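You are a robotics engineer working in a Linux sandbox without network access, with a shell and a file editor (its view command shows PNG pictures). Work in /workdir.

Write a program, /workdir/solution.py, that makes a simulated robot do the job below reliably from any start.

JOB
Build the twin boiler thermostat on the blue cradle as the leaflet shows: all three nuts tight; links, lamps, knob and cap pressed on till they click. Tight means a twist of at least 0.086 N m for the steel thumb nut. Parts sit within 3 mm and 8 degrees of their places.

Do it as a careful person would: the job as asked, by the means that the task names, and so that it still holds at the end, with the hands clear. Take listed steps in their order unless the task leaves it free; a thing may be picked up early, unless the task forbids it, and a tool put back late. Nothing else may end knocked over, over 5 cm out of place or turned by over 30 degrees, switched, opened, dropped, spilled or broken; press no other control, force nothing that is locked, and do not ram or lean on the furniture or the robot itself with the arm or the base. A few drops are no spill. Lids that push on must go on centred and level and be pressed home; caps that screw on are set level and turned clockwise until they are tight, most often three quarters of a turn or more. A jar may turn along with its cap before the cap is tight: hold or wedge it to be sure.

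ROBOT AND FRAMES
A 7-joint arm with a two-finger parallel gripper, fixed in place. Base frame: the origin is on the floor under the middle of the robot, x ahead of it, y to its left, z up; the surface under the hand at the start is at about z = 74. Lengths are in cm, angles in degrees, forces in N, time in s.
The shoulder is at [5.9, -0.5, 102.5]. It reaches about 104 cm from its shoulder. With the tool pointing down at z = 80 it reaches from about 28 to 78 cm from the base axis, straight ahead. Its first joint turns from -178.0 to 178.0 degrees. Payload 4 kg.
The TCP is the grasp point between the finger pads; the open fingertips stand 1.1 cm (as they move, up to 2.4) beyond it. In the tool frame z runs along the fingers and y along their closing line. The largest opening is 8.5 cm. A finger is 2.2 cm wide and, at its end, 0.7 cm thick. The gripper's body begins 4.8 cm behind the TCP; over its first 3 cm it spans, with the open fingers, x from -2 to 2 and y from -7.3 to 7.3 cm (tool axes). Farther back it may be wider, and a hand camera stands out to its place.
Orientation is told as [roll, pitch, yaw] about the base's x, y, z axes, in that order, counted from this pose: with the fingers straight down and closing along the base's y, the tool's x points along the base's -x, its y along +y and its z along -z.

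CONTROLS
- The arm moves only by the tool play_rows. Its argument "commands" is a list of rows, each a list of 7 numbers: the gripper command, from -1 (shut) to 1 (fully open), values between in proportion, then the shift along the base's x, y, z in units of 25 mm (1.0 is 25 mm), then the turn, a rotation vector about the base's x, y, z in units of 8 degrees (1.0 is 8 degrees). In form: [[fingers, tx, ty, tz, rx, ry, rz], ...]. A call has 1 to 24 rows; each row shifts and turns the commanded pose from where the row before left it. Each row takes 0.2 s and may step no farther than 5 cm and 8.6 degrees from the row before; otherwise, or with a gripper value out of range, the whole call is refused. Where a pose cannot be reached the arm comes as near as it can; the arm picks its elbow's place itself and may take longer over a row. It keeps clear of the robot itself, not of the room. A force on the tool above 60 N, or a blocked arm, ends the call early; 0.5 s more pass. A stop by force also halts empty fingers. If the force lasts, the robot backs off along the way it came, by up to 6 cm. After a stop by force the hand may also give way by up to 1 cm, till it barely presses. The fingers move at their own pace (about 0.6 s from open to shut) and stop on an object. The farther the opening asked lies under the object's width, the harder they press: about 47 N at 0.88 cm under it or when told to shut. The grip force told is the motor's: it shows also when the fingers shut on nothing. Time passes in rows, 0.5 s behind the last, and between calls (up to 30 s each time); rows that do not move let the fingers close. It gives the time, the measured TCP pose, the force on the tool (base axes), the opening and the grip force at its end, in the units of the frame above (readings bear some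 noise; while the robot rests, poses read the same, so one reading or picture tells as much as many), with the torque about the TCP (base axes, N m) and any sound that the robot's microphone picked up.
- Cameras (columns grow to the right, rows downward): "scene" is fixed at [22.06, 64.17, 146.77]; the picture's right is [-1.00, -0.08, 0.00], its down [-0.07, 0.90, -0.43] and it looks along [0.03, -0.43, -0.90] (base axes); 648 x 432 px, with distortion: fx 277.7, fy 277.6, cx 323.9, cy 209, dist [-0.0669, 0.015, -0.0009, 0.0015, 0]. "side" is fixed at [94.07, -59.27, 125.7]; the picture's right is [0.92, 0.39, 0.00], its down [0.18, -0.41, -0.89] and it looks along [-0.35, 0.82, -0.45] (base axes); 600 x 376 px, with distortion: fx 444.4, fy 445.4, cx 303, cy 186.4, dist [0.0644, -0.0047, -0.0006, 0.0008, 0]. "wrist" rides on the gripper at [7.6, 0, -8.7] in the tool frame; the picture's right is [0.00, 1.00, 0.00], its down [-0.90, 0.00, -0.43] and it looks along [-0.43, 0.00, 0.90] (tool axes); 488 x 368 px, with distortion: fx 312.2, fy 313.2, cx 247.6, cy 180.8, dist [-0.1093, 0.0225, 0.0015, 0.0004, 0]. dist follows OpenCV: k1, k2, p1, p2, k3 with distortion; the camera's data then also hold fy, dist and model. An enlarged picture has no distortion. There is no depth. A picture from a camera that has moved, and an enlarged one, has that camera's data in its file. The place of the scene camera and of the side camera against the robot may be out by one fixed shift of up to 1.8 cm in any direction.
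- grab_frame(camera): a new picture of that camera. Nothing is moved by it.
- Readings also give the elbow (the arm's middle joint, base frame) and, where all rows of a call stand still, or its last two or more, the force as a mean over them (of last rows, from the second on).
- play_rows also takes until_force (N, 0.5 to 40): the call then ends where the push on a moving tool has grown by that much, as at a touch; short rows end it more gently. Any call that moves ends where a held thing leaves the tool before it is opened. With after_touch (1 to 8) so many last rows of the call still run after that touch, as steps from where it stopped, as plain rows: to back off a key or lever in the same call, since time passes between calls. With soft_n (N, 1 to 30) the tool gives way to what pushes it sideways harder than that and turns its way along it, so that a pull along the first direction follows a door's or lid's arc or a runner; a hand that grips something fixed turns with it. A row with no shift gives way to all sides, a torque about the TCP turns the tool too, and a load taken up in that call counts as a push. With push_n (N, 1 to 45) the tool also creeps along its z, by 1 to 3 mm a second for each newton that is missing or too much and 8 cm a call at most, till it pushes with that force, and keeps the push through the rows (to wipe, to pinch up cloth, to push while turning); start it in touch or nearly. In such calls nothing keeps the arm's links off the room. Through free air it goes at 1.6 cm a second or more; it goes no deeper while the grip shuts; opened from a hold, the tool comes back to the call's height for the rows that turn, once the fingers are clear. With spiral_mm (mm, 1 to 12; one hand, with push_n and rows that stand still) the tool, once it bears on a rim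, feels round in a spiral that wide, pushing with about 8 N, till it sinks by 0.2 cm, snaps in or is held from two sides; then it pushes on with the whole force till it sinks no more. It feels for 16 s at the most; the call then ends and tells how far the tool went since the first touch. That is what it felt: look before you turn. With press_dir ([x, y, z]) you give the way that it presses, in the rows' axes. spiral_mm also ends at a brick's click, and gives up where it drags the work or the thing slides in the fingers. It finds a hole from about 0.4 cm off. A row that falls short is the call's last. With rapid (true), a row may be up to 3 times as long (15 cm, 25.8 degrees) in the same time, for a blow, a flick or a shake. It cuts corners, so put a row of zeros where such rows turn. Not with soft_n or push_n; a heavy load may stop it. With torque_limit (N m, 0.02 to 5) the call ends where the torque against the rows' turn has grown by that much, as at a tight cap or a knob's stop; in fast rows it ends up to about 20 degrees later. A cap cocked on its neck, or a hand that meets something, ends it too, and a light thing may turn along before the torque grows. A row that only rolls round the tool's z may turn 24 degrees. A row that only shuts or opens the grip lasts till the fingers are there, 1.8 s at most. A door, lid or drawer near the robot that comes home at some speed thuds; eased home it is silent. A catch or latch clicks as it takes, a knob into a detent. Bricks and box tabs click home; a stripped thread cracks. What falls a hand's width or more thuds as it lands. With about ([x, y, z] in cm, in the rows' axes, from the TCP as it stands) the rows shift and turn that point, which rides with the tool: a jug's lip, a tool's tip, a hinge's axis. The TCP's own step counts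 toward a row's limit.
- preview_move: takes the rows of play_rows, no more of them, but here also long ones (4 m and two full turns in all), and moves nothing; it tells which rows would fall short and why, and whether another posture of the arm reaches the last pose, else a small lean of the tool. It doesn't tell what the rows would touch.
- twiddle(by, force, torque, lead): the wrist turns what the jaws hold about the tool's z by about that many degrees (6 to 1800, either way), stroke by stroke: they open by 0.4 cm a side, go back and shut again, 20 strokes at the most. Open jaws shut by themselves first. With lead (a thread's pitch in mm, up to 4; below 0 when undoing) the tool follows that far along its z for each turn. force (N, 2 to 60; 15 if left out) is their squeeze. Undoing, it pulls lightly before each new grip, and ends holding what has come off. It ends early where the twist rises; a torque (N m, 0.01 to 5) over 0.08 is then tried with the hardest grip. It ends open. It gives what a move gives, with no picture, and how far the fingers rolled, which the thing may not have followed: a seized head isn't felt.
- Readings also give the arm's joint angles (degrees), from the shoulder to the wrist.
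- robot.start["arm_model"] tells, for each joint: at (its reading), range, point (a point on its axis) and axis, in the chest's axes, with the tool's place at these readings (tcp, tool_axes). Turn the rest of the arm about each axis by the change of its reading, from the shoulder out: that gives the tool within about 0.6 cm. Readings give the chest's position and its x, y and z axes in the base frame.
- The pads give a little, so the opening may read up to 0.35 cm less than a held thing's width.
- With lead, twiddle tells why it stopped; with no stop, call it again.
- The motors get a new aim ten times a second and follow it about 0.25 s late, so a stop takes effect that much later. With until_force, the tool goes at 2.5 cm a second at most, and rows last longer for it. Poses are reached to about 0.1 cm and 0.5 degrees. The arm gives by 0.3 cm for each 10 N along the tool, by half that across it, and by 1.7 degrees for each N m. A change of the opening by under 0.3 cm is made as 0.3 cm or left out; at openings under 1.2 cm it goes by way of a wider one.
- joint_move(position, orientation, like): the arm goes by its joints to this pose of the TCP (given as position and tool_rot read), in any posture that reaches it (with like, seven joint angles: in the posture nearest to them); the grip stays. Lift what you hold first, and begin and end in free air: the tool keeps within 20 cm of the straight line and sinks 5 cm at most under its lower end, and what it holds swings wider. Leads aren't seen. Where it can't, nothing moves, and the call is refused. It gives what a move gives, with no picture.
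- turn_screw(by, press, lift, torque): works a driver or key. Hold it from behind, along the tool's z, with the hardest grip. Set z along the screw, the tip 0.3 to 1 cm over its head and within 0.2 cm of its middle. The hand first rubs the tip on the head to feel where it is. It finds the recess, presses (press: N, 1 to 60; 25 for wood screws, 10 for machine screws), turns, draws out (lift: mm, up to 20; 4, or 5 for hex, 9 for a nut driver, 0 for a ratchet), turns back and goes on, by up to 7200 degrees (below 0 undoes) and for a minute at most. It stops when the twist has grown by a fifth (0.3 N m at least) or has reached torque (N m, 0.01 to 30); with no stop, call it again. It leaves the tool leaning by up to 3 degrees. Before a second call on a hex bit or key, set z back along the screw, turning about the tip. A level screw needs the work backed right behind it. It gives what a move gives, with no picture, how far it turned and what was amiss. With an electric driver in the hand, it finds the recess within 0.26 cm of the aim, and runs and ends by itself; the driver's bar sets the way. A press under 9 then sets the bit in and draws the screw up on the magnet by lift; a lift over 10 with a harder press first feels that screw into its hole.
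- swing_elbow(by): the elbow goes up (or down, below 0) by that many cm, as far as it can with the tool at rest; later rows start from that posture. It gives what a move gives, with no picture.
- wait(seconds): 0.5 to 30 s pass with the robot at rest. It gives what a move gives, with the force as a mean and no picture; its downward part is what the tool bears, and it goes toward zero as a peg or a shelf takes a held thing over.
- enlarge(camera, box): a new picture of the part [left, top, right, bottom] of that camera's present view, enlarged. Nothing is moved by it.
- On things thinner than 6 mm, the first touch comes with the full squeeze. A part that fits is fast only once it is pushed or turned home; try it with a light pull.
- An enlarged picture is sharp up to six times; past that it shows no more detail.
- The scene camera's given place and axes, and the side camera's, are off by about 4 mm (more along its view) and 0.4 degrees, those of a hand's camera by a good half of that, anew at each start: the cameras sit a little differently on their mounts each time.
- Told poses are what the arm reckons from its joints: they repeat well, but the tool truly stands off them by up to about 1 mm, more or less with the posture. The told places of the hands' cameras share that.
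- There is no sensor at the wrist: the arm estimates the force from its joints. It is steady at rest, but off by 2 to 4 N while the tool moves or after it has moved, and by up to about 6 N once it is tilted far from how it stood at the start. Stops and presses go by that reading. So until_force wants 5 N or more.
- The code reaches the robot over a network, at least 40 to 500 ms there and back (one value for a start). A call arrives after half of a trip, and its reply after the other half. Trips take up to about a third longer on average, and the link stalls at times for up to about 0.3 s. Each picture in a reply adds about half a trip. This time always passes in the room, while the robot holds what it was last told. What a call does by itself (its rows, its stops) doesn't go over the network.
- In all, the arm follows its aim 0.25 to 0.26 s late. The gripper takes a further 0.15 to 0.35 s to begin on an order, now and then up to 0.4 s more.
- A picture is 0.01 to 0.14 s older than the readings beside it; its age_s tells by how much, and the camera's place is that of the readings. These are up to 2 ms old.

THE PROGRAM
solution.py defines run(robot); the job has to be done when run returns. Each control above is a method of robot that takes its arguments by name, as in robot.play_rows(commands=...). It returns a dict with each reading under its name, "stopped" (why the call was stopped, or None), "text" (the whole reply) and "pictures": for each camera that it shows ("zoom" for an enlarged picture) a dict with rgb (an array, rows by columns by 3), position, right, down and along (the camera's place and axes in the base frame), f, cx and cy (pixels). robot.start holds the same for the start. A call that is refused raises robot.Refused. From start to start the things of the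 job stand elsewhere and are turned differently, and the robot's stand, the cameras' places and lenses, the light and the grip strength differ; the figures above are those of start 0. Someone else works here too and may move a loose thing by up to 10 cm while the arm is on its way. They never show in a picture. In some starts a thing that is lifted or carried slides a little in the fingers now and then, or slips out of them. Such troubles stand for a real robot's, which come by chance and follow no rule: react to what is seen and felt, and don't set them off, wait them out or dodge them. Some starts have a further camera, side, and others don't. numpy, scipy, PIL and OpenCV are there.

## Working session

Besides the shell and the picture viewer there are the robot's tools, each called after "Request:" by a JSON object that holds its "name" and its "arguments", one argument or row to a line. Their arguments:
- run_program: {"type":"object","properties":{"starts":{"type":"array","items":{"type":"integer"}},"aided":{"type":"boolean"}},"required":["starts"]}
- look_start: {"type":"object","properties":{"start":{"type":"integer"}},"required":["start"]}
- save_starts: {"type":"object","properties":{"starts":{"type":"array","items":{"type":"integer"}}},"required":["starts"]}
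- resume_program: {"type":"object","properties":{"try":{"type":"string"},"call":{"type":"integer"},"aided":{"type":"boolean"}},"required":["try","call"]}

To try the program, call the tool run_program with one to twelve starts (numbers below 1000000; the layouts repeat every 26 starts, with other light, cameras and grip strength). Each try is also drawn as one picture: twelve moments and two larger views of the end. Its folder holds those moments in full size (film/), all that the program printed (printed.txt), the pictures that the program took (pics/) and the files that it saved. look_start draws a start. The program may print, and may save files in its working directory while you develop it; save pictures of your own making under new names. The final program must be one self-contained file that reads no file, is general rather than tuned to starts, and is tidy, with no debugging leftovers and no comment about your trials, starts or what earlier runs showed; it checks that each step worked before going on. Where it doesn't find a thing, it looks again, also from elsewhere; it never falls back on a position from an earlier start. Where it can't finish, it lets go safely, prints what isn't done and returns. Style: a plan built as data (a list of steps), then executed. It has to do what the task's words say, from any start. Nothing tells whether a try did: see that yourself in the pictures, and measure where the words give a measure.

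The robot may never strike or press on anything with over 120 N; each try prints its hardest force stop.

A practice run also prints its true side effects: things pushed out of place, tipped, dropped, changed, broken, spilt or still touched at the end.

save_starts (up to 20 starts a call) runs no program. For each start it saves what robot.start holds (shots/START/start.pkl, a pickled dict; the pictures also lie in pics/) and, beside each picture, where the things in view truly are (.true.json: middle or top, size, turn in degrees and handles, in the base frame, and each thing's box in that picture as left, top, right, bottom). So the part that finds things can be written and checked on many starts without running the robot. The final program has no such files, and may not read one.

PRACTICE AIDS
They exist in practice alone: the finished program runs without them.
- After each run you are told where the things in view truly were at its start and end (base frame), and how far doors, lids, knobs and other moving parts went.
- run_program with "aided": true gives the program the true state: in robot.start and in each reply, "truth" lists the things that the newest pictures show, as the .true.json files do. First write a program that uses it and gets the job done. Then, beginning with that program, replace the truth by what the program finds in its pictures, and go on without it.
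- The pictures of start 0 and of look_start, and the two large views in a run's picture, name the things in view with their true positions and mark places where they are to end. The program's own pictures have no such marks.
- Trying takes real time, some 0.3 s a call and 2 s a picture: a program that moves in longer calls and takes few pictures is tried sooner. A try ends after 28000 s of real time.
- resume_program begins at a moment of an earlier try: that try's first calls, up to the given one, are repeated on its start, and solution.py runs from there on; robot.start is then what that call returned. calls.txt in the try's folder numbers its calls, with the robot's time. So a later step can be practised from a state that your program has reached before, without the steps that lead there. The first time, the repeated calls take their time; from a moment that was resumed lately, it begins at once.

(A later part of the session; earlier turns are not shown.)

```bash
cd /workdir && ls -la src dev && wc -l src/*.py && cat build.sh && cat dev/tail.py
```

```text
dev:
total 108
drwxr-xr-x 2 agent agent  4096 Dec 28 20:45 .
drwxr-xr-x 8 agent agent  4096 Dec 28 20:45 ..
-rw-r--r-- 1 agent agent  3710 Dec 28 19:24 ba.py
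-rw-r--r-- 1 agent agent  1121 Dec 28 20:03 det.py
-rw-r--r-- 1 agent agent  1742 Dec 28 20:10 eyes.pkl
-rw-r--r-- 1 agent agent  1855 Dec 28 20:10 lib.py
-rw-r--r-- 1 agent agent  2824 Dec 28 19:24 parts.py
-rw-r--r-- 1 agent agent 39528 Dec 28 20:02 ref.pkl
-rw-r--r-- 1 agent agent  2039 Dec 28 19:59 ref.py
-rw-r--r-- 1 agent agent  3474 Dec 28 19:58 ref0.pkl
-rw-r--r-- 1 agent agent  5344 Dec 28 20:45 tail.py
-rw-r--r-- 1 agent agent   648 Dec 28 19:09 x1.py
-rw-r--r-- 1 agent agent  1670 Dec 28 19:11 x2.py
-rw-r--r-- 1 agent agent  2368 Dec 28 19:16 x3.py
-rw-r--r-- 1 agent agent  1696 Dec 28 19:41 x4.py
-rw-r--r-- 1 agent agent  5181 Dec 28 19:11 xlib.py

src:
total 108
drwxr-xr-x 2 agent agent  4096 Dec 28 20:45 .
drwxr-xr-x 8 agent agent  4096 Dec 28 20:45 ..
-rw-r--r-- 1 agent agent 10592 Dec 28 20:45 a_geometry.py
-rw-r--r-- 1 agent agent  7793 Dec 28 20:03 b1_parts.py
-rw-r--r-- 1 agent agent  5201 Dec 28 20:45 b2_kinds.py
-rw-r--r-- 1 agent agent 13636 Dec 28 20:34 c1_vision.py
-rw-r--r-- 1 agent agent  9056 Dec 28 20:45 c2_finding.py
-rw-r--r-- 1 agent agent  6725 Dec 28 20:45 d_arm.py
-rw-r--r-- 1 agent agent 12806 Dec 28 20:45 e_planning.py
-rw-r--r-- 1 agent agent  2093 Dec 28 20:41 f_plan.py
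-rw-r--r-- 1 agent agent 13520 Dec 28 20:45 g_builder.py
  250 src/a_geometry.py
  150 src/b1_parts.py
  111 src/b2_kinds.py
  250 src/c1_vision.py
  162 src/c2_finding.py
  147 src/d_arm.py
  238 src/e_planning.py
   30 src/f_plan.py
  269 src/g_builder.py
 1607 total
#!/bin/bash
# ./build.sh            -> final solution.py
# ./build.sh "dict(..)" [extra.py] -> with the dev tail
cd /workdir
cat src/*.py > solution.py
if [ -n "$1" ]; then printf '\n\nDEV = %s\n' "$1" >> solution.py; cat dev/tail.py $2 >> solution.py; fi
python3 -c "import ast;ast.parse(open('solution.py').read())"


# ===== DEV ONLY =====
import pickle, time, sys, traceback
np.set_printoptions(precision=2, suppress=True, linewidth=200)
LOG = open('log.txt', 'w', buffering=1); T0 = time.time(); STATE = dict(calls=0, pic=0, depth=0)
def log(*a): print(' ' * STATE['depth'] + ' '.join(str(x) for x in a), file=LOG)
def rel(A, B): D = inv(A) @ B; return np.r_[D[:3, 3], turn_between(np.eye(4), D)]
class Spy:
    def __init__(s, r): s.r, s.start, s.Refused = r, r.start, r.Refused
    def __getattr__(s, k):
        def f(**a):
            r = getattr(s.r, k)(**a); STATE['calls'] += 1
            if k != 'enlarge':
                o = {x: y for x, y in a.items() if x != 'commands'}
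                extra = [l for l in r['text'].split('\n') if l.split(':')[0] not in ('t', 'position', 'tool_rot', 'wrist_force', 'moment', 'width', 'grip_force', 'joint angles', 'elbow', 'chest position', 'chest axes')]
                log('#%d' % STATE['calls'], k[:4], len(a.get('commands', ())), o or '', 't%.0f' % r['t'], r['position'], 'F', r['wrist_force'], 'M', r['moment'], 'w', r['width'], r['grip_force'], 'j3 %.0f' % r['joint angles'][2], ' '.join(extra)[:400])
            return r
        return f
def _wrap(cls, name):
    f = getattr(cls, name)
    def g(self, *a, **k):
        log('>', name, *[getattr(x, 'label', None) or x.name for x in a if hasattr(x, 'name') or hasattr(x, 'label')], '(%.0fs)' % (time.time() - T0)); STATE['depth'] += 1
        try: r = f(self, *a, **k)
        except Trouble as e: log('!', name, e); raise
        finally: STATE['depth'] -= 1
        if isinstance(r, (float, bool, np.floating, np.bool_)): log('=', name, np.round(r, 2))
        return r
    setattr(cls, name, g)
for _n in list(vars(Builder)):
    if callable(getattr(Builder, _n)) and not _n.startswith('_') and _n not in ('others', 'loose', 'check_hold', 'place_model', 'way_out', 'height_over', 'travel', 'seat_of', 'named', 'misfit'): _wrap(Builder, _n)
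_fit, _find = fit_pose, find
def fit_pose(shape, T, sights, leeway, others=(), start=None):
    r = _fit(shape, T, sights, leeway, others, start)
    name = next((k for k, v in SHAPES.items() if v is shape), None)
    if not STATE.get('quiet') and name and len(sights) == 1:
        STATE['pic'] += 1; s = sights[0]
        im = (255 * (s.rgb[..., ::-1] / 255.) ** (1 / 1.4)).astype(np.uint8).copy()
        for u, v in outline(shape, r.pose, s, others).pixels.round().astype(int): im[v, u:u + 2] = (255, 255, 0)
        cv2.putText(im, '%d %s q%.2f s%.2f' % (STATE['pic'], name, r.quality, r.support), (3, 14), 0, .5, (0, 255, 255))
        cv2.imwrite('f%03d.jpg' % STATE['pic'], im)
        if DEV.get('keep'): pickle.dump(dict(name=name, T=T, pose=r.pose, rgb=s.rgb, f=s.f, cx=s.centre[0], cy=s.centre[1], camera=s.camera, tool=s.cover[0][1], width=STATE['b'].arm.width, cast=STATE['b'].eye.cast, leeway=tuple(leeway), others=[(next(k for k, v in SHAPES.items() if v is a), b) for a, b in others]), open('f%03d.pkl' % STATE['pic'], 'wb'))
        m = apply(T, shape.middle)
        log('f%03d' % STATE['pic'], name, 'q%.2f s%.2f v%.2f' % (r.quality, r.support, r.shown), np.r_[(apply(r.pose, shape.middle) - m) @ leeway.axes, turn_between(T, r.pose) @ leeway.axes])
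    return r
def find(name, sights, things, *a, **k):
    STATE['quiet'] = True
    try: M = _find(name, sights, things, *a, **k)
    finally: STATE['quiet'] = False
    log('find', name, a[:1], [round(f.quality, 2) for f in M[:3]], *((apply(M[0].pose, SHAPES[name].middle), M[0].pose[2, :3]) if M else ()))
    return M
def save(b, tag):
    pickle.dump(dict(calls=STATE['calls'], things=[dict(vars(t), kind=None, shape=None) for t in b.things], built={k: b.things.index(t) for k, t in b.built.items()}, bench=b.bench, aim=b.arm.aim, opening=b.arm.opening,
                     eye={k: v for k, v in vars(b.eye).items() if k != 'arm'}, reply={k: v for k, v in b.arm.reply.items() if k != 'pictures'}), open('state_%s.pkl' % tag, 'wb'))
    log('STATE', tag, 'call', STATE['calls'])
_do, _init, _begin, _run = Builder.do, Builder.__init__, Builder.begin, run
class Stop(BaseException): pass
def do(self, step, *a):
    k = PLAN.index(step)
    if k >= DEV.get('stop', 99): raise Stop()
    if k < DEV.get('first', 0): return
    if STATE.get('saved') != k and not self.hold: save(self, k); STATE['saved'] = k
    return _do(self, step, *a)
def init(self, robot):
    STATE['b'] = self
    if 'state' in DEV:
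        S = pickle.load(open(DEV['state'], 'rb')); robot.start = dict(S['reply'], pictures={'wrist': S['eye']['lens']}); STATE['calls'] = S['calls']
    _init(self, robot)
    if 'state' in DEV:
        vars(self.eye).update(S['eye']); self.arm.aim, self.arm.opening, self.bench = S['aim'], S['opening'], S['bench']
        for d in S['things']:
            t = Thing(d['name'], d['pose']); vars(t).update({k: v for k, v in d.items() if v is not None}); self.things.append(t)
        self.built = {k: self.things[i] for k, i in S['built'].items()}
Builder.do, Builder.__init__, Builder.begin = do, init, lambda self: None if 'state' in DEV else _begin(self)
def run(robot):
    try: _run(Spy(robot))
    except Stop: pass
    except Exception: log(traceback.format_exc()); print(traceback.format_exc()[-400:])
    if 'extra' in globals(): extra(STATE['b'])
    print('real %.0f s, calls %d' % (time.time() - T0, STATE['calls']))
```

```bash
cd /workdir && cat src/a_geometry.py src/b1_parts.py src/b2_kinds.py
```

```text
import functools
import itertools
from collections import namedtuple

import cv2
import numpy as np
from scipy.spatial import ConvexHull
from scipy.spatial.transform import Rotation

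# ---------------------------------------------------------------------------------------------
# Poses (4 x 4 matrices, cm) and shapes (unions of convex solids)
# ---------------------------------------------------------------------------------------------
X, Y, Z = np.eye(3)


def unit(v):
    v = np.asarray(v, float)
    return v / np.maximum(np.linalg.norm(v, axis=-1, keepdims=True), 1e-12)


def norm(v):
    return float(np.linalg.norm(v))


def pose(rot=None, at=(0, 0, 0)):
    T = np.eye(4)
    T[:3, 3] = at
    if rot is not None:
        T[:3, :3] = rot
    return T


def shift(x=0.0, y=0.0, z=0.0):
    return pose(at=(x, y, z))


def turn(axis, degrees):
    return pose(cv2.Rodrigues(unit(axis) * np.radians(degrees))[0])


def inv(T):
    return pose(T[:3, :3].T, -T[:3, :3].T @ T[:3, 3])


def apply(T, points):
    """Points moved by one pose, or by each of many."""
    if T.ndim == 2:
        return np.asarray(points) @ T[:3, :3].T + T[:3, 3]
    return points @ T[..., :3, :3].swapaxes(-1, -2) + T[..., None, :3, 3]


def moved(T, by):
    return pose(T[:3, :3], T[:3, 3] + by)


def distance(A, B):
    return norm(A[:3, 3] - B[:3, 3])


def turn_between(A, B):
    """The rotation vector (degrees, outer axes) that takes A's orientation to B's."""
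    return Rotation.from_matrix(B[:3, :3] @ A[:3, :3].T).as_rotvec(degrees=True)


def stepped(T, steps, axes, pivot):
    """T after each step: a shift along the axes and a rotation vector about them, through the pivot."""
    steps = np.atleast_2d(steps)
    R = Rotation.from_rotvec(steps[:, 3:] @ axes.T, degrees=True).as_matrix()
    poses = np.tile(np.eye(4), (len(steps), 1, 1))
    poses[:, :3, :3] = R @ T[:3, :3]
    poses[:, :3, 3] = R @ (T[:3, 3] - pivot) + pivot + steps[:, :3] @ axes.T
    return poses


def spun(T, rotvec, about):
    """T turned by a rotation vector (degrees, outer axes) about a point."""
    R = cv2.Rodrigues(np.radians(np.asarray(rotvec, float)))[0]
    return pose(R @ T[:3, :3], R @ (T[:3, 3] - about) + about)


def swing(a, b):
    """The smallest rotation vector (degrees) that takes direction a to direction b."""
    axis = np.cross(a, b)
    if norm(axis) < 1e-6 and np.dot(a, b) < 0:
        axis = np.cross(a, X if abs(a[0]) < 0.9 else Y)
    return unit(axis) * angle(a, b)


def angle(a, b):
    return float(np.degrees(np.arccos(np.clip(np.dot(unit(a), unit(b)), -1, 1))))


def heading(v):
    return float(np.degrees(np.arctan2(v[1], v[0])))


def wrap(degrees, period=360.0):
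    return (degrees + period / 2) % period - period / 2


class Solid:
    """A convex solid lofted through rings of points, each counter-clockwise about the loft.

    A bevelled solid has a core, whose edges run along the middle of the bevels.
    """

    def __init__(self, colour, rings, core=None):
        self.colour, self.core = colour, core
        self.rings = rings = np.asarray(rings, float)
        after = np.roll(rings, -1, axis=1)
        sides = unit(np.cross((after - rings)[:-1] + (after - rings)[1:],
                              np.diff(rings + after, axis=0)))
        cap = np.broadcast_to(unit(np.cross(rings[0], after[0]).sum(0)), rings[:1].shape)
        faces = np.concatenate([-cap, sides, cap])
        self.edges = np.concatenate([
            np.stack([rings, after, faces[:-1], faces[1:]], 2).reshape(-1, 4, 3),
            np.stack([rings[:-1], rings[1:], np.roll(sides, 1, axis=1), sides], 2).reshape(-1, 4, 3)])
        self.points = rings.reshape(-1, 3)
        normals = np.concatenate([-cap[0, :1], cap[0, :1], sides.reshape(-1, 3)])
        self.planes = np.c_[normals, (normals @ self.points.T).max(1)]

    def placed(self, T):
        return Solid(self.colour, apply(T, self.rings), self.core and self.core.placed(T))


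def block(colour, xs, ys, zs, bevel=0.0):
    """A box; a single number stands for a range that is symmetric about zero."""
    (x0, x1), (y0, y1), (z0, z1) = [sorted(r) if np.ndim(r) else (-r, r) for r in (xs, ys, zs)]

    def ring(z, inset, cut=0.0):
        a, b, c, d = x0 + inset, x1 - inset, y0 + inset, y1 - inset
        if not cut:
            return [(a, c, z), (b, c, z), (b, d, z), (a, d, z)]
        return [(a + cut, c, z), (b - cut, c, z), (b, c + cut, z), (b, d - cut, z),
                (b - cut, d, z), (a + cut, d, z), (a, d - cut, z), (a, c + cut, z)]

    core = Solid(colour, [ring(z0 + bevel / 2, bevel / 2), ring(z1 - bevel / 2, bevel / 2)])
    if not bevel:
        return core
    return Solid(colour, [ring(z0, bevel, 0.002), ring(z0 + bevel, 0, bevel),
                          ring(z1 - bevel, 0, bevel), ring(z1, bevel, 0.002)], core)


def circle(radius, z, at=(0, 0), sides=20, phase=0.0):
    """A round outline, or with 12 sides or fewer a polygon with its corners on that radius."""
    t = np.arange(sides) * 2 * np.pi / sides + np.radians(phase)
    if sides > 12:
        radius = radius * (1 + (np.pi / sides) ** 2 / 3)
    return np.c_[at[0] + radius * np.cos(t), at[1] + radius * np.sin(t), np.full(sides, z)]


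def rod(colour, profile, at=(0, 0), sides=20, phase=0.0):
    """A solid of revolution about z from (radius, z) pairs."""
    return Solid(colour, [circle(r, z, at, sides, phase) for r, z in profile])


def mark(outline, normal=Z):
    """The edges of a hole or a print on a face."""
    outline = np.asarray(outline, float)
    normals = np.broadcast_to(np.asarray(normal, float), outline.shape)
    return np.stack([outline, np.roll(outline, -1, axis=0), normals, normals], 1)


class Shape:
    """Solids, with the edges that a camera can see and the planes that bound them."""

    def __init__(self, solids, marks=(), faint=()):
        self.solids = list(solids) + list(faint)
        groups = [(s.edges, 1.0, 0.0 if s.core else 1.0) for s in solids]
        groups += [(s.core.edges, 0.0, 0.3) for s in solids if s.core] + [(m, 0.0, 1.0) for m in marks]
        self.edges = np.concatenate([g[0] for g in groups])
        self.rim_weight, self.face_weight = (
            np.concatenate([np.full(len(g[0]), g[k]) for g in groups]) for k in (1, 2))
        bend = (self.edges[:, 2] * self.edges[:, 3]).sum(1)
        self.face_weight[(bend > np.cos(np.radians(52))) & (self.rim_weight > 0)] = 0
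        self.planes = np.concatenate([s.planes for s in self.solids]).astype(np.float32)
        self.first_plane = np.cumsum([0] + [len(s.planes) for s in self.solids[:-1]])
        self.points = np.concatenate([s.points for s in self.solids])
        self.low, self.high = self.points.min(0), self.points.max(0)
        self.middle = (self.low + self.high) / 2
        self.radius = np.linalg.norm(self.points - self.middle, axis=1).max()

    def skin(self):
        """Points spread over the outer surface, with their normals and colours."""
        hulls = [ConvexHull(s.points) for s in self.solids]
        corners = np.concatenate([h.points[h.simplices] for h in hulls])
        normals = np.concatenate([h.equations[:, :3] for h in hulls])
        colours = np.concatenate([[s.colour] * len(h.simplices) for s, h in zip(self.solids, hulls)])
        areas = np.linalg.norm(np.cross(corners[:, 1] - corners[:, 0], corners[:, 2] - corners[:, 0]), axis=1)
        for colour in set(colours):
            areas[colours == colour] /= np.sqrt(areas[colours == colour].sum())
        dice = np.random.default_rng(0)
        k = dice.choice(len(areas), 1200, p=areas / areas.sum())
        points = np.einsum("nc,nci->ni", dice.dirichlet([1, 1, 1], len(k)), corners[k])
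        outer = self.distance(points + 0.01 * normals[k]) > 0
        return points[outer], normals[k][outer], colours[k][outer]

    def wire(self):
        """Points along all edges, close enough together to show where the shape meets another."""
        a, b = self.edges[:, 0], self.edges[:, 1]
        counts = (np.linalg.norm(b - a, axis=1) / 0.3).astype(int) + 1
        points = np.concatenate([np.linspace(p, q, n + 1) for p, q, n in zip(a, b, counts)])
        return points[np.unique((points / 0.15).round(), axis=0, return_index=True)[1]]

    def hides(self, T, points, eye, skin=0.02):
        """Which points are hidden from the eye by this shape at pose T."""
        back = inv(T)
        points, eye = apply(back, points), apply(back, eye)
        rays = eye - points
        share = np.clip(((self.middle - points) * rays).sum(1) / (rays * rays).sum(1), 0, 1)
        near = np.linalg.norm(points + share[:, None] * rays - self.middle, axis=1) < self.radius
        hidden = np.zeros(len(points), bool)
        if near.any():
            room = self.planes[:, 3:] - skin - self.planes[:, :3] @ points[near].T.astype(np.float32)
            rate = self.planes[:, :3] @ rays[near].T.astype(np.float32)
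            cross = room / np.where(rate == 0, 1e-9, rate)
            enter = np.maximum.reduceat(np.where(rate < 0, cross, 0), self.first_plane)
            leave = np.minimum.reduceat(np.where(rate >= 0, cross, 1), self.first_plane)
            hidden[near] = (np.maximum(enter, 0) < np.minimum(leave, 1)).any(0)
        return hidden

    def distance(self, points):
        """The distance of points (own frame) from the surface; near corners it comes out less."""
        beyond = self.planes[:, :3] @ points.T.astype(np.float32) - self.planes[:, 3:]
        return np.maximum.reduceat(beyond, self.first_plane).min(0)


def gap(one, other, far=1.0):
    """The room between two (shape, pose) pairs, up to far."""
    if norm(apply(one[1], one[0].middle) - apply(other[1], other[0].middle)) < one[0].radius + other[0].radius + far:
        for (a, A), (b, B) in ((one, other), (other, one)):
            T = inv(B) @ A
            corners = apply(T, a.points)
            if (corners.min(0) > b.high + far).any() or (corners.max(0) < b.low - far).any():
                break
            points = apply(T, a.wire)
            points = points[((points > b.low - far) & (points < b.high + far)).all(1)]
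            far = min(far, b.distance(points).min()) if len(points) else far
    return float(far)


def spaced(points, apart, most):
    """The indices of the first points that lie that far apart."""
    kept, free = [], np.ones(len(points), bool)
    while free.any() and len(kept) < most:
        kept.append(int(free.argmax()))
        free &= np.linalg.norm(points - points[kept[-1]], axis=1) > apart
    return kept
# ---------------------------------------------------------------------------------------------
# The things on the bench and the hand. x runs along the cradle, z up from a thing's seat.
# ---------------------------------------------------------------------------------------------
TABLE = 74.0
BOTH = (-1, 1)
CORNERS = list(itertools.product(BOTH, BOTH))


def loft(colour, sections):
    """A solid through rectangles, given with rising z as (z, x range, y range)."""
    return Solid(colour, [block(colour, xs, ys, (z, z + 1)).rings[0] for z, xs, ys in sections])


def fingertip(opening):
    """How far the fingertips stand beyond the TCP."""
    return np.sqrt(5.75 ** 2 - (opening / 2 - 0.57) ** 2) - 3.37


def pads(opening):
    tip = fingertip(opening)
    arc = [(0.61 + 0.49 * np.cos(a), tip - 0.49 + 0.49 * np.sin(a)) for a in np.radians(range(0, 91, 30))]
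    face = [(-1.1, tip - 3.75)] + [(-x, z) for x, z in arc] + arc[::-1] + [(1.1, tip - 3.75)]
    pad = Solid("dark", [[(x, opening / 2 + y, z) for x, z in face] for y in (0.02, 0.68)])
    return [pad, pad.placed(turn(Z, 180))]


def fingers(opening):
    """The fingers behind their pads, and the palm."""
    tip, gap = fingertip(opening), opening / 2
    crank = np.radians(33.3) - np.arcsin((gap - 0.57) / 5.75)
    knee, knee_z = 3.76 + 3.17 * np.cos(crank), 3.17 * np.sin(crank) - 8.39
    finger = [loft("black", [(tip - 4.9, 1.1, (gap + 0.2, gap + 3.1)), (tip - 0.65, 0.75, (gap + 0.6, gap + 1.3))]),
              loft("black", [(-9.5, 1.95, (0.7, knee - 0.5)), (knee_z, 1.95, (0.7, knee)),
                             (tip - 3.9, 1.45, (gap + 0.15, gap + 2.7))])]
    palm = loft("black", [(-10.4, 1.95, 4.2), (-7.2, 1.95, 4.2), (-4.85, 1.9, 1.8)])
    return finger + [s.placed(turn(Z, 180)) for s in finger] + [palm]


WRIST = [rod("black", [(4.5, -35), (4.5, -14), (4.0, -10.2)], sides=10),
         block("black", (-5.4, -2.9), 1.7, (-12.3, -8.4)), block("white", (0, 8), 4.6, (-17.2, -13.4)),
         loft("black", [(-13.0, (3, 8), 1.0), (-10.3, (6.2, 10.0), 2.4), (-8.2, (7.7, 8.9), 2.4)])]


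@functools.lru_cache(maxsize=None)
def hand_shape(opening, with_pads=True, with_wrist=True):
    return Shape(fingers(opening) + pads(opening) * with_pads + WRIST * with_wrist)


def cradle_shape():
    solids = [block("blue", 12.02, 4.04, (0, 0.8), 0.12)]
    for s in BOTH:
        solids += [block("blue", (8.0 * s, 9.25 * s), 3.0, (0.7, 5.3)),
                   block("white", (6.68 * s, 10.87 * s), 3.55, (5.25, 6.02))]
    for s, t in CORNERS:
        solids += [block("black", (10.3 * s, 10.86 * s), (1.57 * t, 3.56 * t), (6.0, 6.7)),
                   block("black", (8.94 * s, 10.4 * s), (2.98 * t, 3.56 * t), (6.0, 6.7))]
    return Shape(solids)


def rack_shape():
    walls = [block("wood", (x - 0.5, x + 0.5), 2.885, (0.4, 5.1)) for x in (-13.9, 0, 13.9)]
    holes = [(-12, 0.51), (-8, 0.51), (-3.6, 0.66), (0.8, 0.66), (5.8, 0.36), (11.6, 0.36)]
    return Shape([block("wood", 14.4, 2.885, (5.0, 6.18)), block("wood", 14.76, 3.55, (0, 0.5))],
                 [mark(circle(r, 6.18, (x, 0))) for x, r in holes], walls)


def tray_shape():
    return Shape([block("red", 14.43, 9.93, (0, 0.4))]
                 + [block("red", 14.43, (9.08 * s, 9.93 * s), (0.3, 1.35)) for s in BOTH]
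                 + [block("red", (13.6 * s, 14.43 * s), 9.93, (0.3, 1.35)) for s in BOTH])


def leaflet_shape():
    return Shape([block("white", 20.9, (0, 0.3), (0, 30.0)).placed(turn(X, -30)),
                  block("white", 20.9, (0.2, 19.0), (0, 0.2))])


def stud(x, radius, shoulder, top):
    return [rod("steel", [(radius, 0.9), (radius, shoulder)], (x, 0), 16),
            rod("steel", [(0.247, shoulder - 0.1), (0.247, top - 0.148), (0.153, top)], (x, 0), 16)]


def plate_shape():
    low = [block("dark", (x * s - 0.12, x * s + 0.12), 1.5, (0.9, 2.2)) for x in (1.03, 4.77) for s in BOTH]
    for s, t in CORNERS:
        low += [block("dark", (6.54 * s, 8.54 * s), (1.35 * t, 2.11 * t), (0.9, 1.48)),
                block("dark", (8.835 * s, 9.635 * s), (1.24 * t, 1.86 * t), (0.9, 2.4))]
    return Shape([block("dark", 10.17, 2.888, (0, 0.972))] + stud(0, 0.357, 4.4, 6.105)
                 + stud(-5.71, 0.4, 6.2, 7.4) + stud(5.71, 0.4, 6.2, 7.4),
                 [mark(circle(0.683, 0.972, (2.9 * s, 0))) for s in BOTH], low)


def sleeve_shape():
    return Shape([rod("brass", [(0.5, 0), (0.59, 0.12), (0.59, 5.3)]),
                  rod("brass", [(0.993, 5.2), (0.993, 6.04), (0.948, 6.08)], sides=6)],
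                 [mark(circle(0.507, 6.08, sides=6))])


def gland_shape():
    round_parts = [rod("black", [(0.56, -0.656), (0.693, -0.506), (0.693, 0)]),
                   rod("black", [(1.158, 0), (1.158, 0.955)], sides=6, phase=30),
                   rod("black", [(0.885, 0.5), (0.885, 1.9), (0.45, 2.05)])]
    return Shape([block("black", 0.148, 1.49, (0, 2.0), 0.05)]
                 + [s.placed(shift(z=1) @ turn(Y, 90)) for s in round_parts])


def terminal_shape():
    pins = [rod("brass", [(0.2, 1.0), (0.2, 2.49), (0.11, 2.6)], (0, 0.7 * s), 14) for s in BOTH]
    ports = [mark(apply(shift(0.708 * s, y, 0.99) @ turn(Y, 90), circle(0.25, 0, sides=14)), s * X)
             for s in BOTH for y in (-1.1, 0, 1.1)]
    return Shape([block("white", 0.708, 1.806, (0, 1.8), 0.1)] + pins,
                 ports + [mark(circle(0.186, 1.8, (0, 1.5 * s), 14)) for s in BOTH])


def thermostat_shape(colour, stem):
    return Shape([block(colour, 1.7, 2.1, (0, 2.2), 0.11), block("steel", 1.5, 2.15, (2.2, 2.6), 0.04),
                  rod("copper", [(0.18, -4.95), (0.295, -4.8), (0.295, 0.1)], sides=16)] + stem)


def hood_shape():
    holes = [(-8.2, 0.51), (-5.7, 0.29), (-2.9, 0.38), (2.9, 0.568), (5.7, 0.29), (8.2, 0.51)]
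    label = [(-3.9, -2.9, 1.7), (3.9, -2.9, 1.7), (3.9, -2.9, 3.87), (-3.9, -2.9, 3.87)]
    rings = [rod(colour, [(1.14, 5.58), (1.14, 5.602)], (x, 0)) for colour, x in (("green", -8.2), ("red", 8.2))]
    return Shape([block("white", 10.2, 2.9, (0, 5.6))] + rings,
                 [mark(circle(r, 5.602, (x, 0))) for x, r in holes] + [mark(label, -Y)])


def lamp_shape(colour):
    return Shape([rod(colour, [(0.735, 0.2), (0.735, 1.08), (0.505, 1.32)]), rod("steel", [(0.81, 0), (0.81, 0.24)]),
                  rod("black", [(0.35, -1.0), (0.45, -0.85), (0.45, 0.1)])])


SHAPES = {
    "cradle": cradle_shape(), "rack": rack_shape(), "tray": tray_shape(), "leaflet": leaflet_shape(),
    "plate": plate_shape(), "sleeve": sleeve_shape(), "gland": gland_shape(), "terminal": terminal_shape(),
    "link": Shape([block("orange", 0.553, 1.3, (0, 1.47))]),
    "control": thermostat_shape("pink", [rod("brass", [(0.5, 2), (0.5, 3.42), (0.44, 3.48)]),
                                         rod("brass", [(0.3, 2), (0.3, 5.93), (0.2, 6.05)], sides=16)]),
    "limiter": thermostat_shape("cream", [rod("steel", [(0.5, 2), (0.5, 5.4), (0.44, 5.46)]),
                                          rod("red", [(0.224, 5), (0.224, 5.93)], sides=14)]),
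    "bar": Shape([block("brown", 4.4, 1.0, (0, 0.79))],
                 [mark(circle(r, z, (x, 0)), s * Z) for x, r in ((-2.9, 0.574), (0, 0.293), (2.9, 0.574))
                  for z, s in ((0, -1), (0.79, 1))]),
    "nut": Shape([rod("steel", [(0.75, 0), (0.79, 0.04), (0.79, 0.94), (0.75, 0.98)])],
                 [mark(circle(0.28, 0.98, sides=14)), mark(circle(0.28, 0, sides=14), -Z)]),
    "hood": hood_shape(), "green lamp": lamp_shape("green"), "red lamp": lamp_shape("red"),
    "knob": Shape([rod("navy", [(1.8, 0), (1.8, 0.247)], sides=28), rod("navy", [(1.19, 0.1), (1.19, 1.77), (1.0, 1.93)]),
                   rod("white", [(0.805, 1.91), (0.805, 1.932)])]),
    "cap": Shape([rod("black", [(0.887, 0), (0.887, 1.66), (0.678, 1.88)])], [mark(circle(0.678, 1.88))]),
}


# A pinch closes along an axis of the thing, at that width, on a face or a line. The face is the
# ranges of x, y and z that the pads may touch. Without an axis it closes from any side.
Pinch = namedtuple("Pinch", "axis width face")


def pinch(axis, width, xs=0.0, ys=0.0, zs=0.0):
    return Pinch(axis, width, np.array([r if np.ndim(r) else (-r, r) for r in (xs, ys, zs)], float))


def thermostat_pinches(stem):
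    return [pinch(Y, 4.25, xs=1.5, zs=(0.2, 2.6)), pinch(X, 3.4, ys=1.9, zs=(0.2, 2.1)), stem]


# The fold is how often a thing looks the same in a turn about its z; a round thing has 0.
# Decks are the heights on it at which other things may lie. A dial is round, but keeps its turn.
Kind = namedtuple("Kind", "count fold pinches decks dial", defaults=[(), (), False])
KINDS = {
    "cradle": Kind(1, 2, decks=[0.8, 6.02]), "tray": Kind(1, 2, decks=[0.4]), "rack": Kind(1, 1, decks=[6.18]),
    "leaflet": Kind(1, 1),
    "hood": Kind(1, 1, [pinch(Y, 5.8, xs=10, zs=(0, 5.6))], [5.6]),
    "plate": Kind(1, 2, [pinch(Y, 5.78, xs=10, zs=(0, 0.97))], [0.97]),
    "control": Kind(1, 2, thermostat_pinches(pinch(None, 0.6, zs=(3.5, 5.9)))),
    "limiter": Kind(1, 2, thermostat_pinches(pinch(None, 1.0, zs=(2.6, 5.4)))),
    "bar": Kind(1, 2, [pinch(Y, 2.0, xs=4.4, zs=(0, 0.79))]),
    "sleeve": Kind(2, 6, [pinch(Y, 1.72, xs=0.5, zs=(5.2, 6.05)), pinch(None, 1.18, zs=(0.2, 5.2))]),
    "knob": Kind(1, 0, [pinch(None, 2.38, zs=(0.25, 1.77))], dial=True),
    "link": Kind(2, 2, [pinch(Y, 2.6, xs=0.55, zs=(0, 1.47)), pinch(X, 1.11, ys=1.3, zs=(0, 1.47))]),
    "terminal": Kind(2, 2, [pinch(Y, 3.61, xs=0.6, zs=(0.1, 1.7)), pinch(X, 1.42, ys=1.7, zs=(0.1, 1.7))]),
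    "gland": Kind(2, 1, [pinch(Y, 2.98, xs=0.15, zs=(0, 2.0)), pinch(X, 2.7, (0.7, 0.7), 0.4, (0.6, 1.4))]),
    "green lamp": Kind(1, 0, [pinch(None, 1.47, zs=(0.25, 1.1))]),
    "red lamp": Kind(1, 0, [pinch(None, 1.47, zs=(0.25, 1.1))]),
    "cap": Kind(1, 0, [pinch(None, 1.77, zs=(0, 1.66))]),
    "nut": Kind(3, 0, [pinch(None, 1.58, zs=(0.04, 0.94))]),
}


class Thing:
    def __init__(self, name, at):
        self.name, self.kind, self.shape, self.pose = name, KINDS[name], SHAPES[name], at
        self.built_in, self.examined, self.shunned = False, False, []

    @property
    def middle(self):
        return apply(self.pose, self.shape.middle)


def bodies(things, without=()):
    return [(thing.shape, thing.pose) for thing in things if thing not in without]


@functools.lru_cache(maxsize=None)
def mass_centre(name):
    solids = SHAPES[name].solids
    return np.average([s.points.mean(0) for s in solids], 0, [ConvexHull(s.points).volume for s in solids])


Rest = namedtuple("Rest", "pose steadiness")


@functools.lru_cache(maxsize=None)
def rests(name):
    """The ways a thing lies on a level top, each with the angle by which it must lean to fall."""
    kind, hull, centre = KINDS[name], ConvexHull(SHAPES[name].points), mass_centre(name)
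    found = []
    for plane in sorted(hull.equations, key=lambda plane: plane[2]):
        up = -plane[:3]
        twins = [apply(turn(Z, 360 * k / (kind.fold or 72)), up) for k in range(kind.fold or 72)]
        if any(np.max(np.dot(twins, rest.pose[2, :3])) > 0.985 for rest in found):
            continue
        T = shift(z=-plane[3]) @ spun(np.eye(4), swing(up, Z), np.zeros(3))
        points, (x, y, z) = apply(T, hull.points), apply(T, centre)
        foot = points[points[:, 2] < 0.03, :2].astype(np.float32)
        steadiness = np.degrees(np.arctan2(cv2.pointPolygonTest(cv2.convexHull(foot), (x, y), True), z))
        if steadiness > 5:
            found.append(Rest(T, steadiness))
    return found if kind.pinches else found[:1]


@functools.lru_cache(maxsize=None)
def twins(name):
    """The turns about its z that make no difference to a thing."""
    count = 1 if KINDS[name].dial else KINDS[name].fold or 24
    return np.array([turn(Z, 360 * k / count) for k in range(count)])


def like(name, T, model):
    """Of the poses that look like T, the one that is turned most like the model."""
    fold, x = KINDS[name].fold, T[:3, :3].T @ model[:3, :2]
    spin = heading([x[0, 0] + x[1, 1], x[1, 0] - x[0, 1]])
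    return T @ turn(Z, spin - wrap(spin, 360 / fold) if fold else spin)


def lowest(shape, T):
    return apply(T, shape.points)[:, 2].min()


def levelled(name, T, things):
    """T laid exactly as the thing rests, if it nearly lies so on the bench or on another thing."""
    shape = SHAPES[name]
    middle = apply(T, shape.middle)
    ups = [apply(turn(Z, a), up) for up in [Z] + [rest.pose[2, :3] for rest in rests(name)]
           for a in np.arange(0, 360, 360 / (KINDS[name].fold or 360))]
    up = T[:3, :3] @ max(ups, key=lambda up: up @ T[2, :3])
    flat = spun(T, swing(up, Z), middle)
    levels = [TABLE] + [t.pose[2, 3] + z for t in things for z in t.kind.decks
                        if (np.abs(apply(inv(t.pose), middle)) < t.shape.high)[:2].all()]
    drops = [z - level for level in levels for z in (lowest(shape, flat), flat[2, 3])[:1 + (flat[2, 2] > 0.999)]]
    drop = min(drops, key=abs)
    return moved(flat, -drop * Z) if abs(drop) < 0.3 and angle(up, Z) < 2 + 3 / shape.radius else None
```

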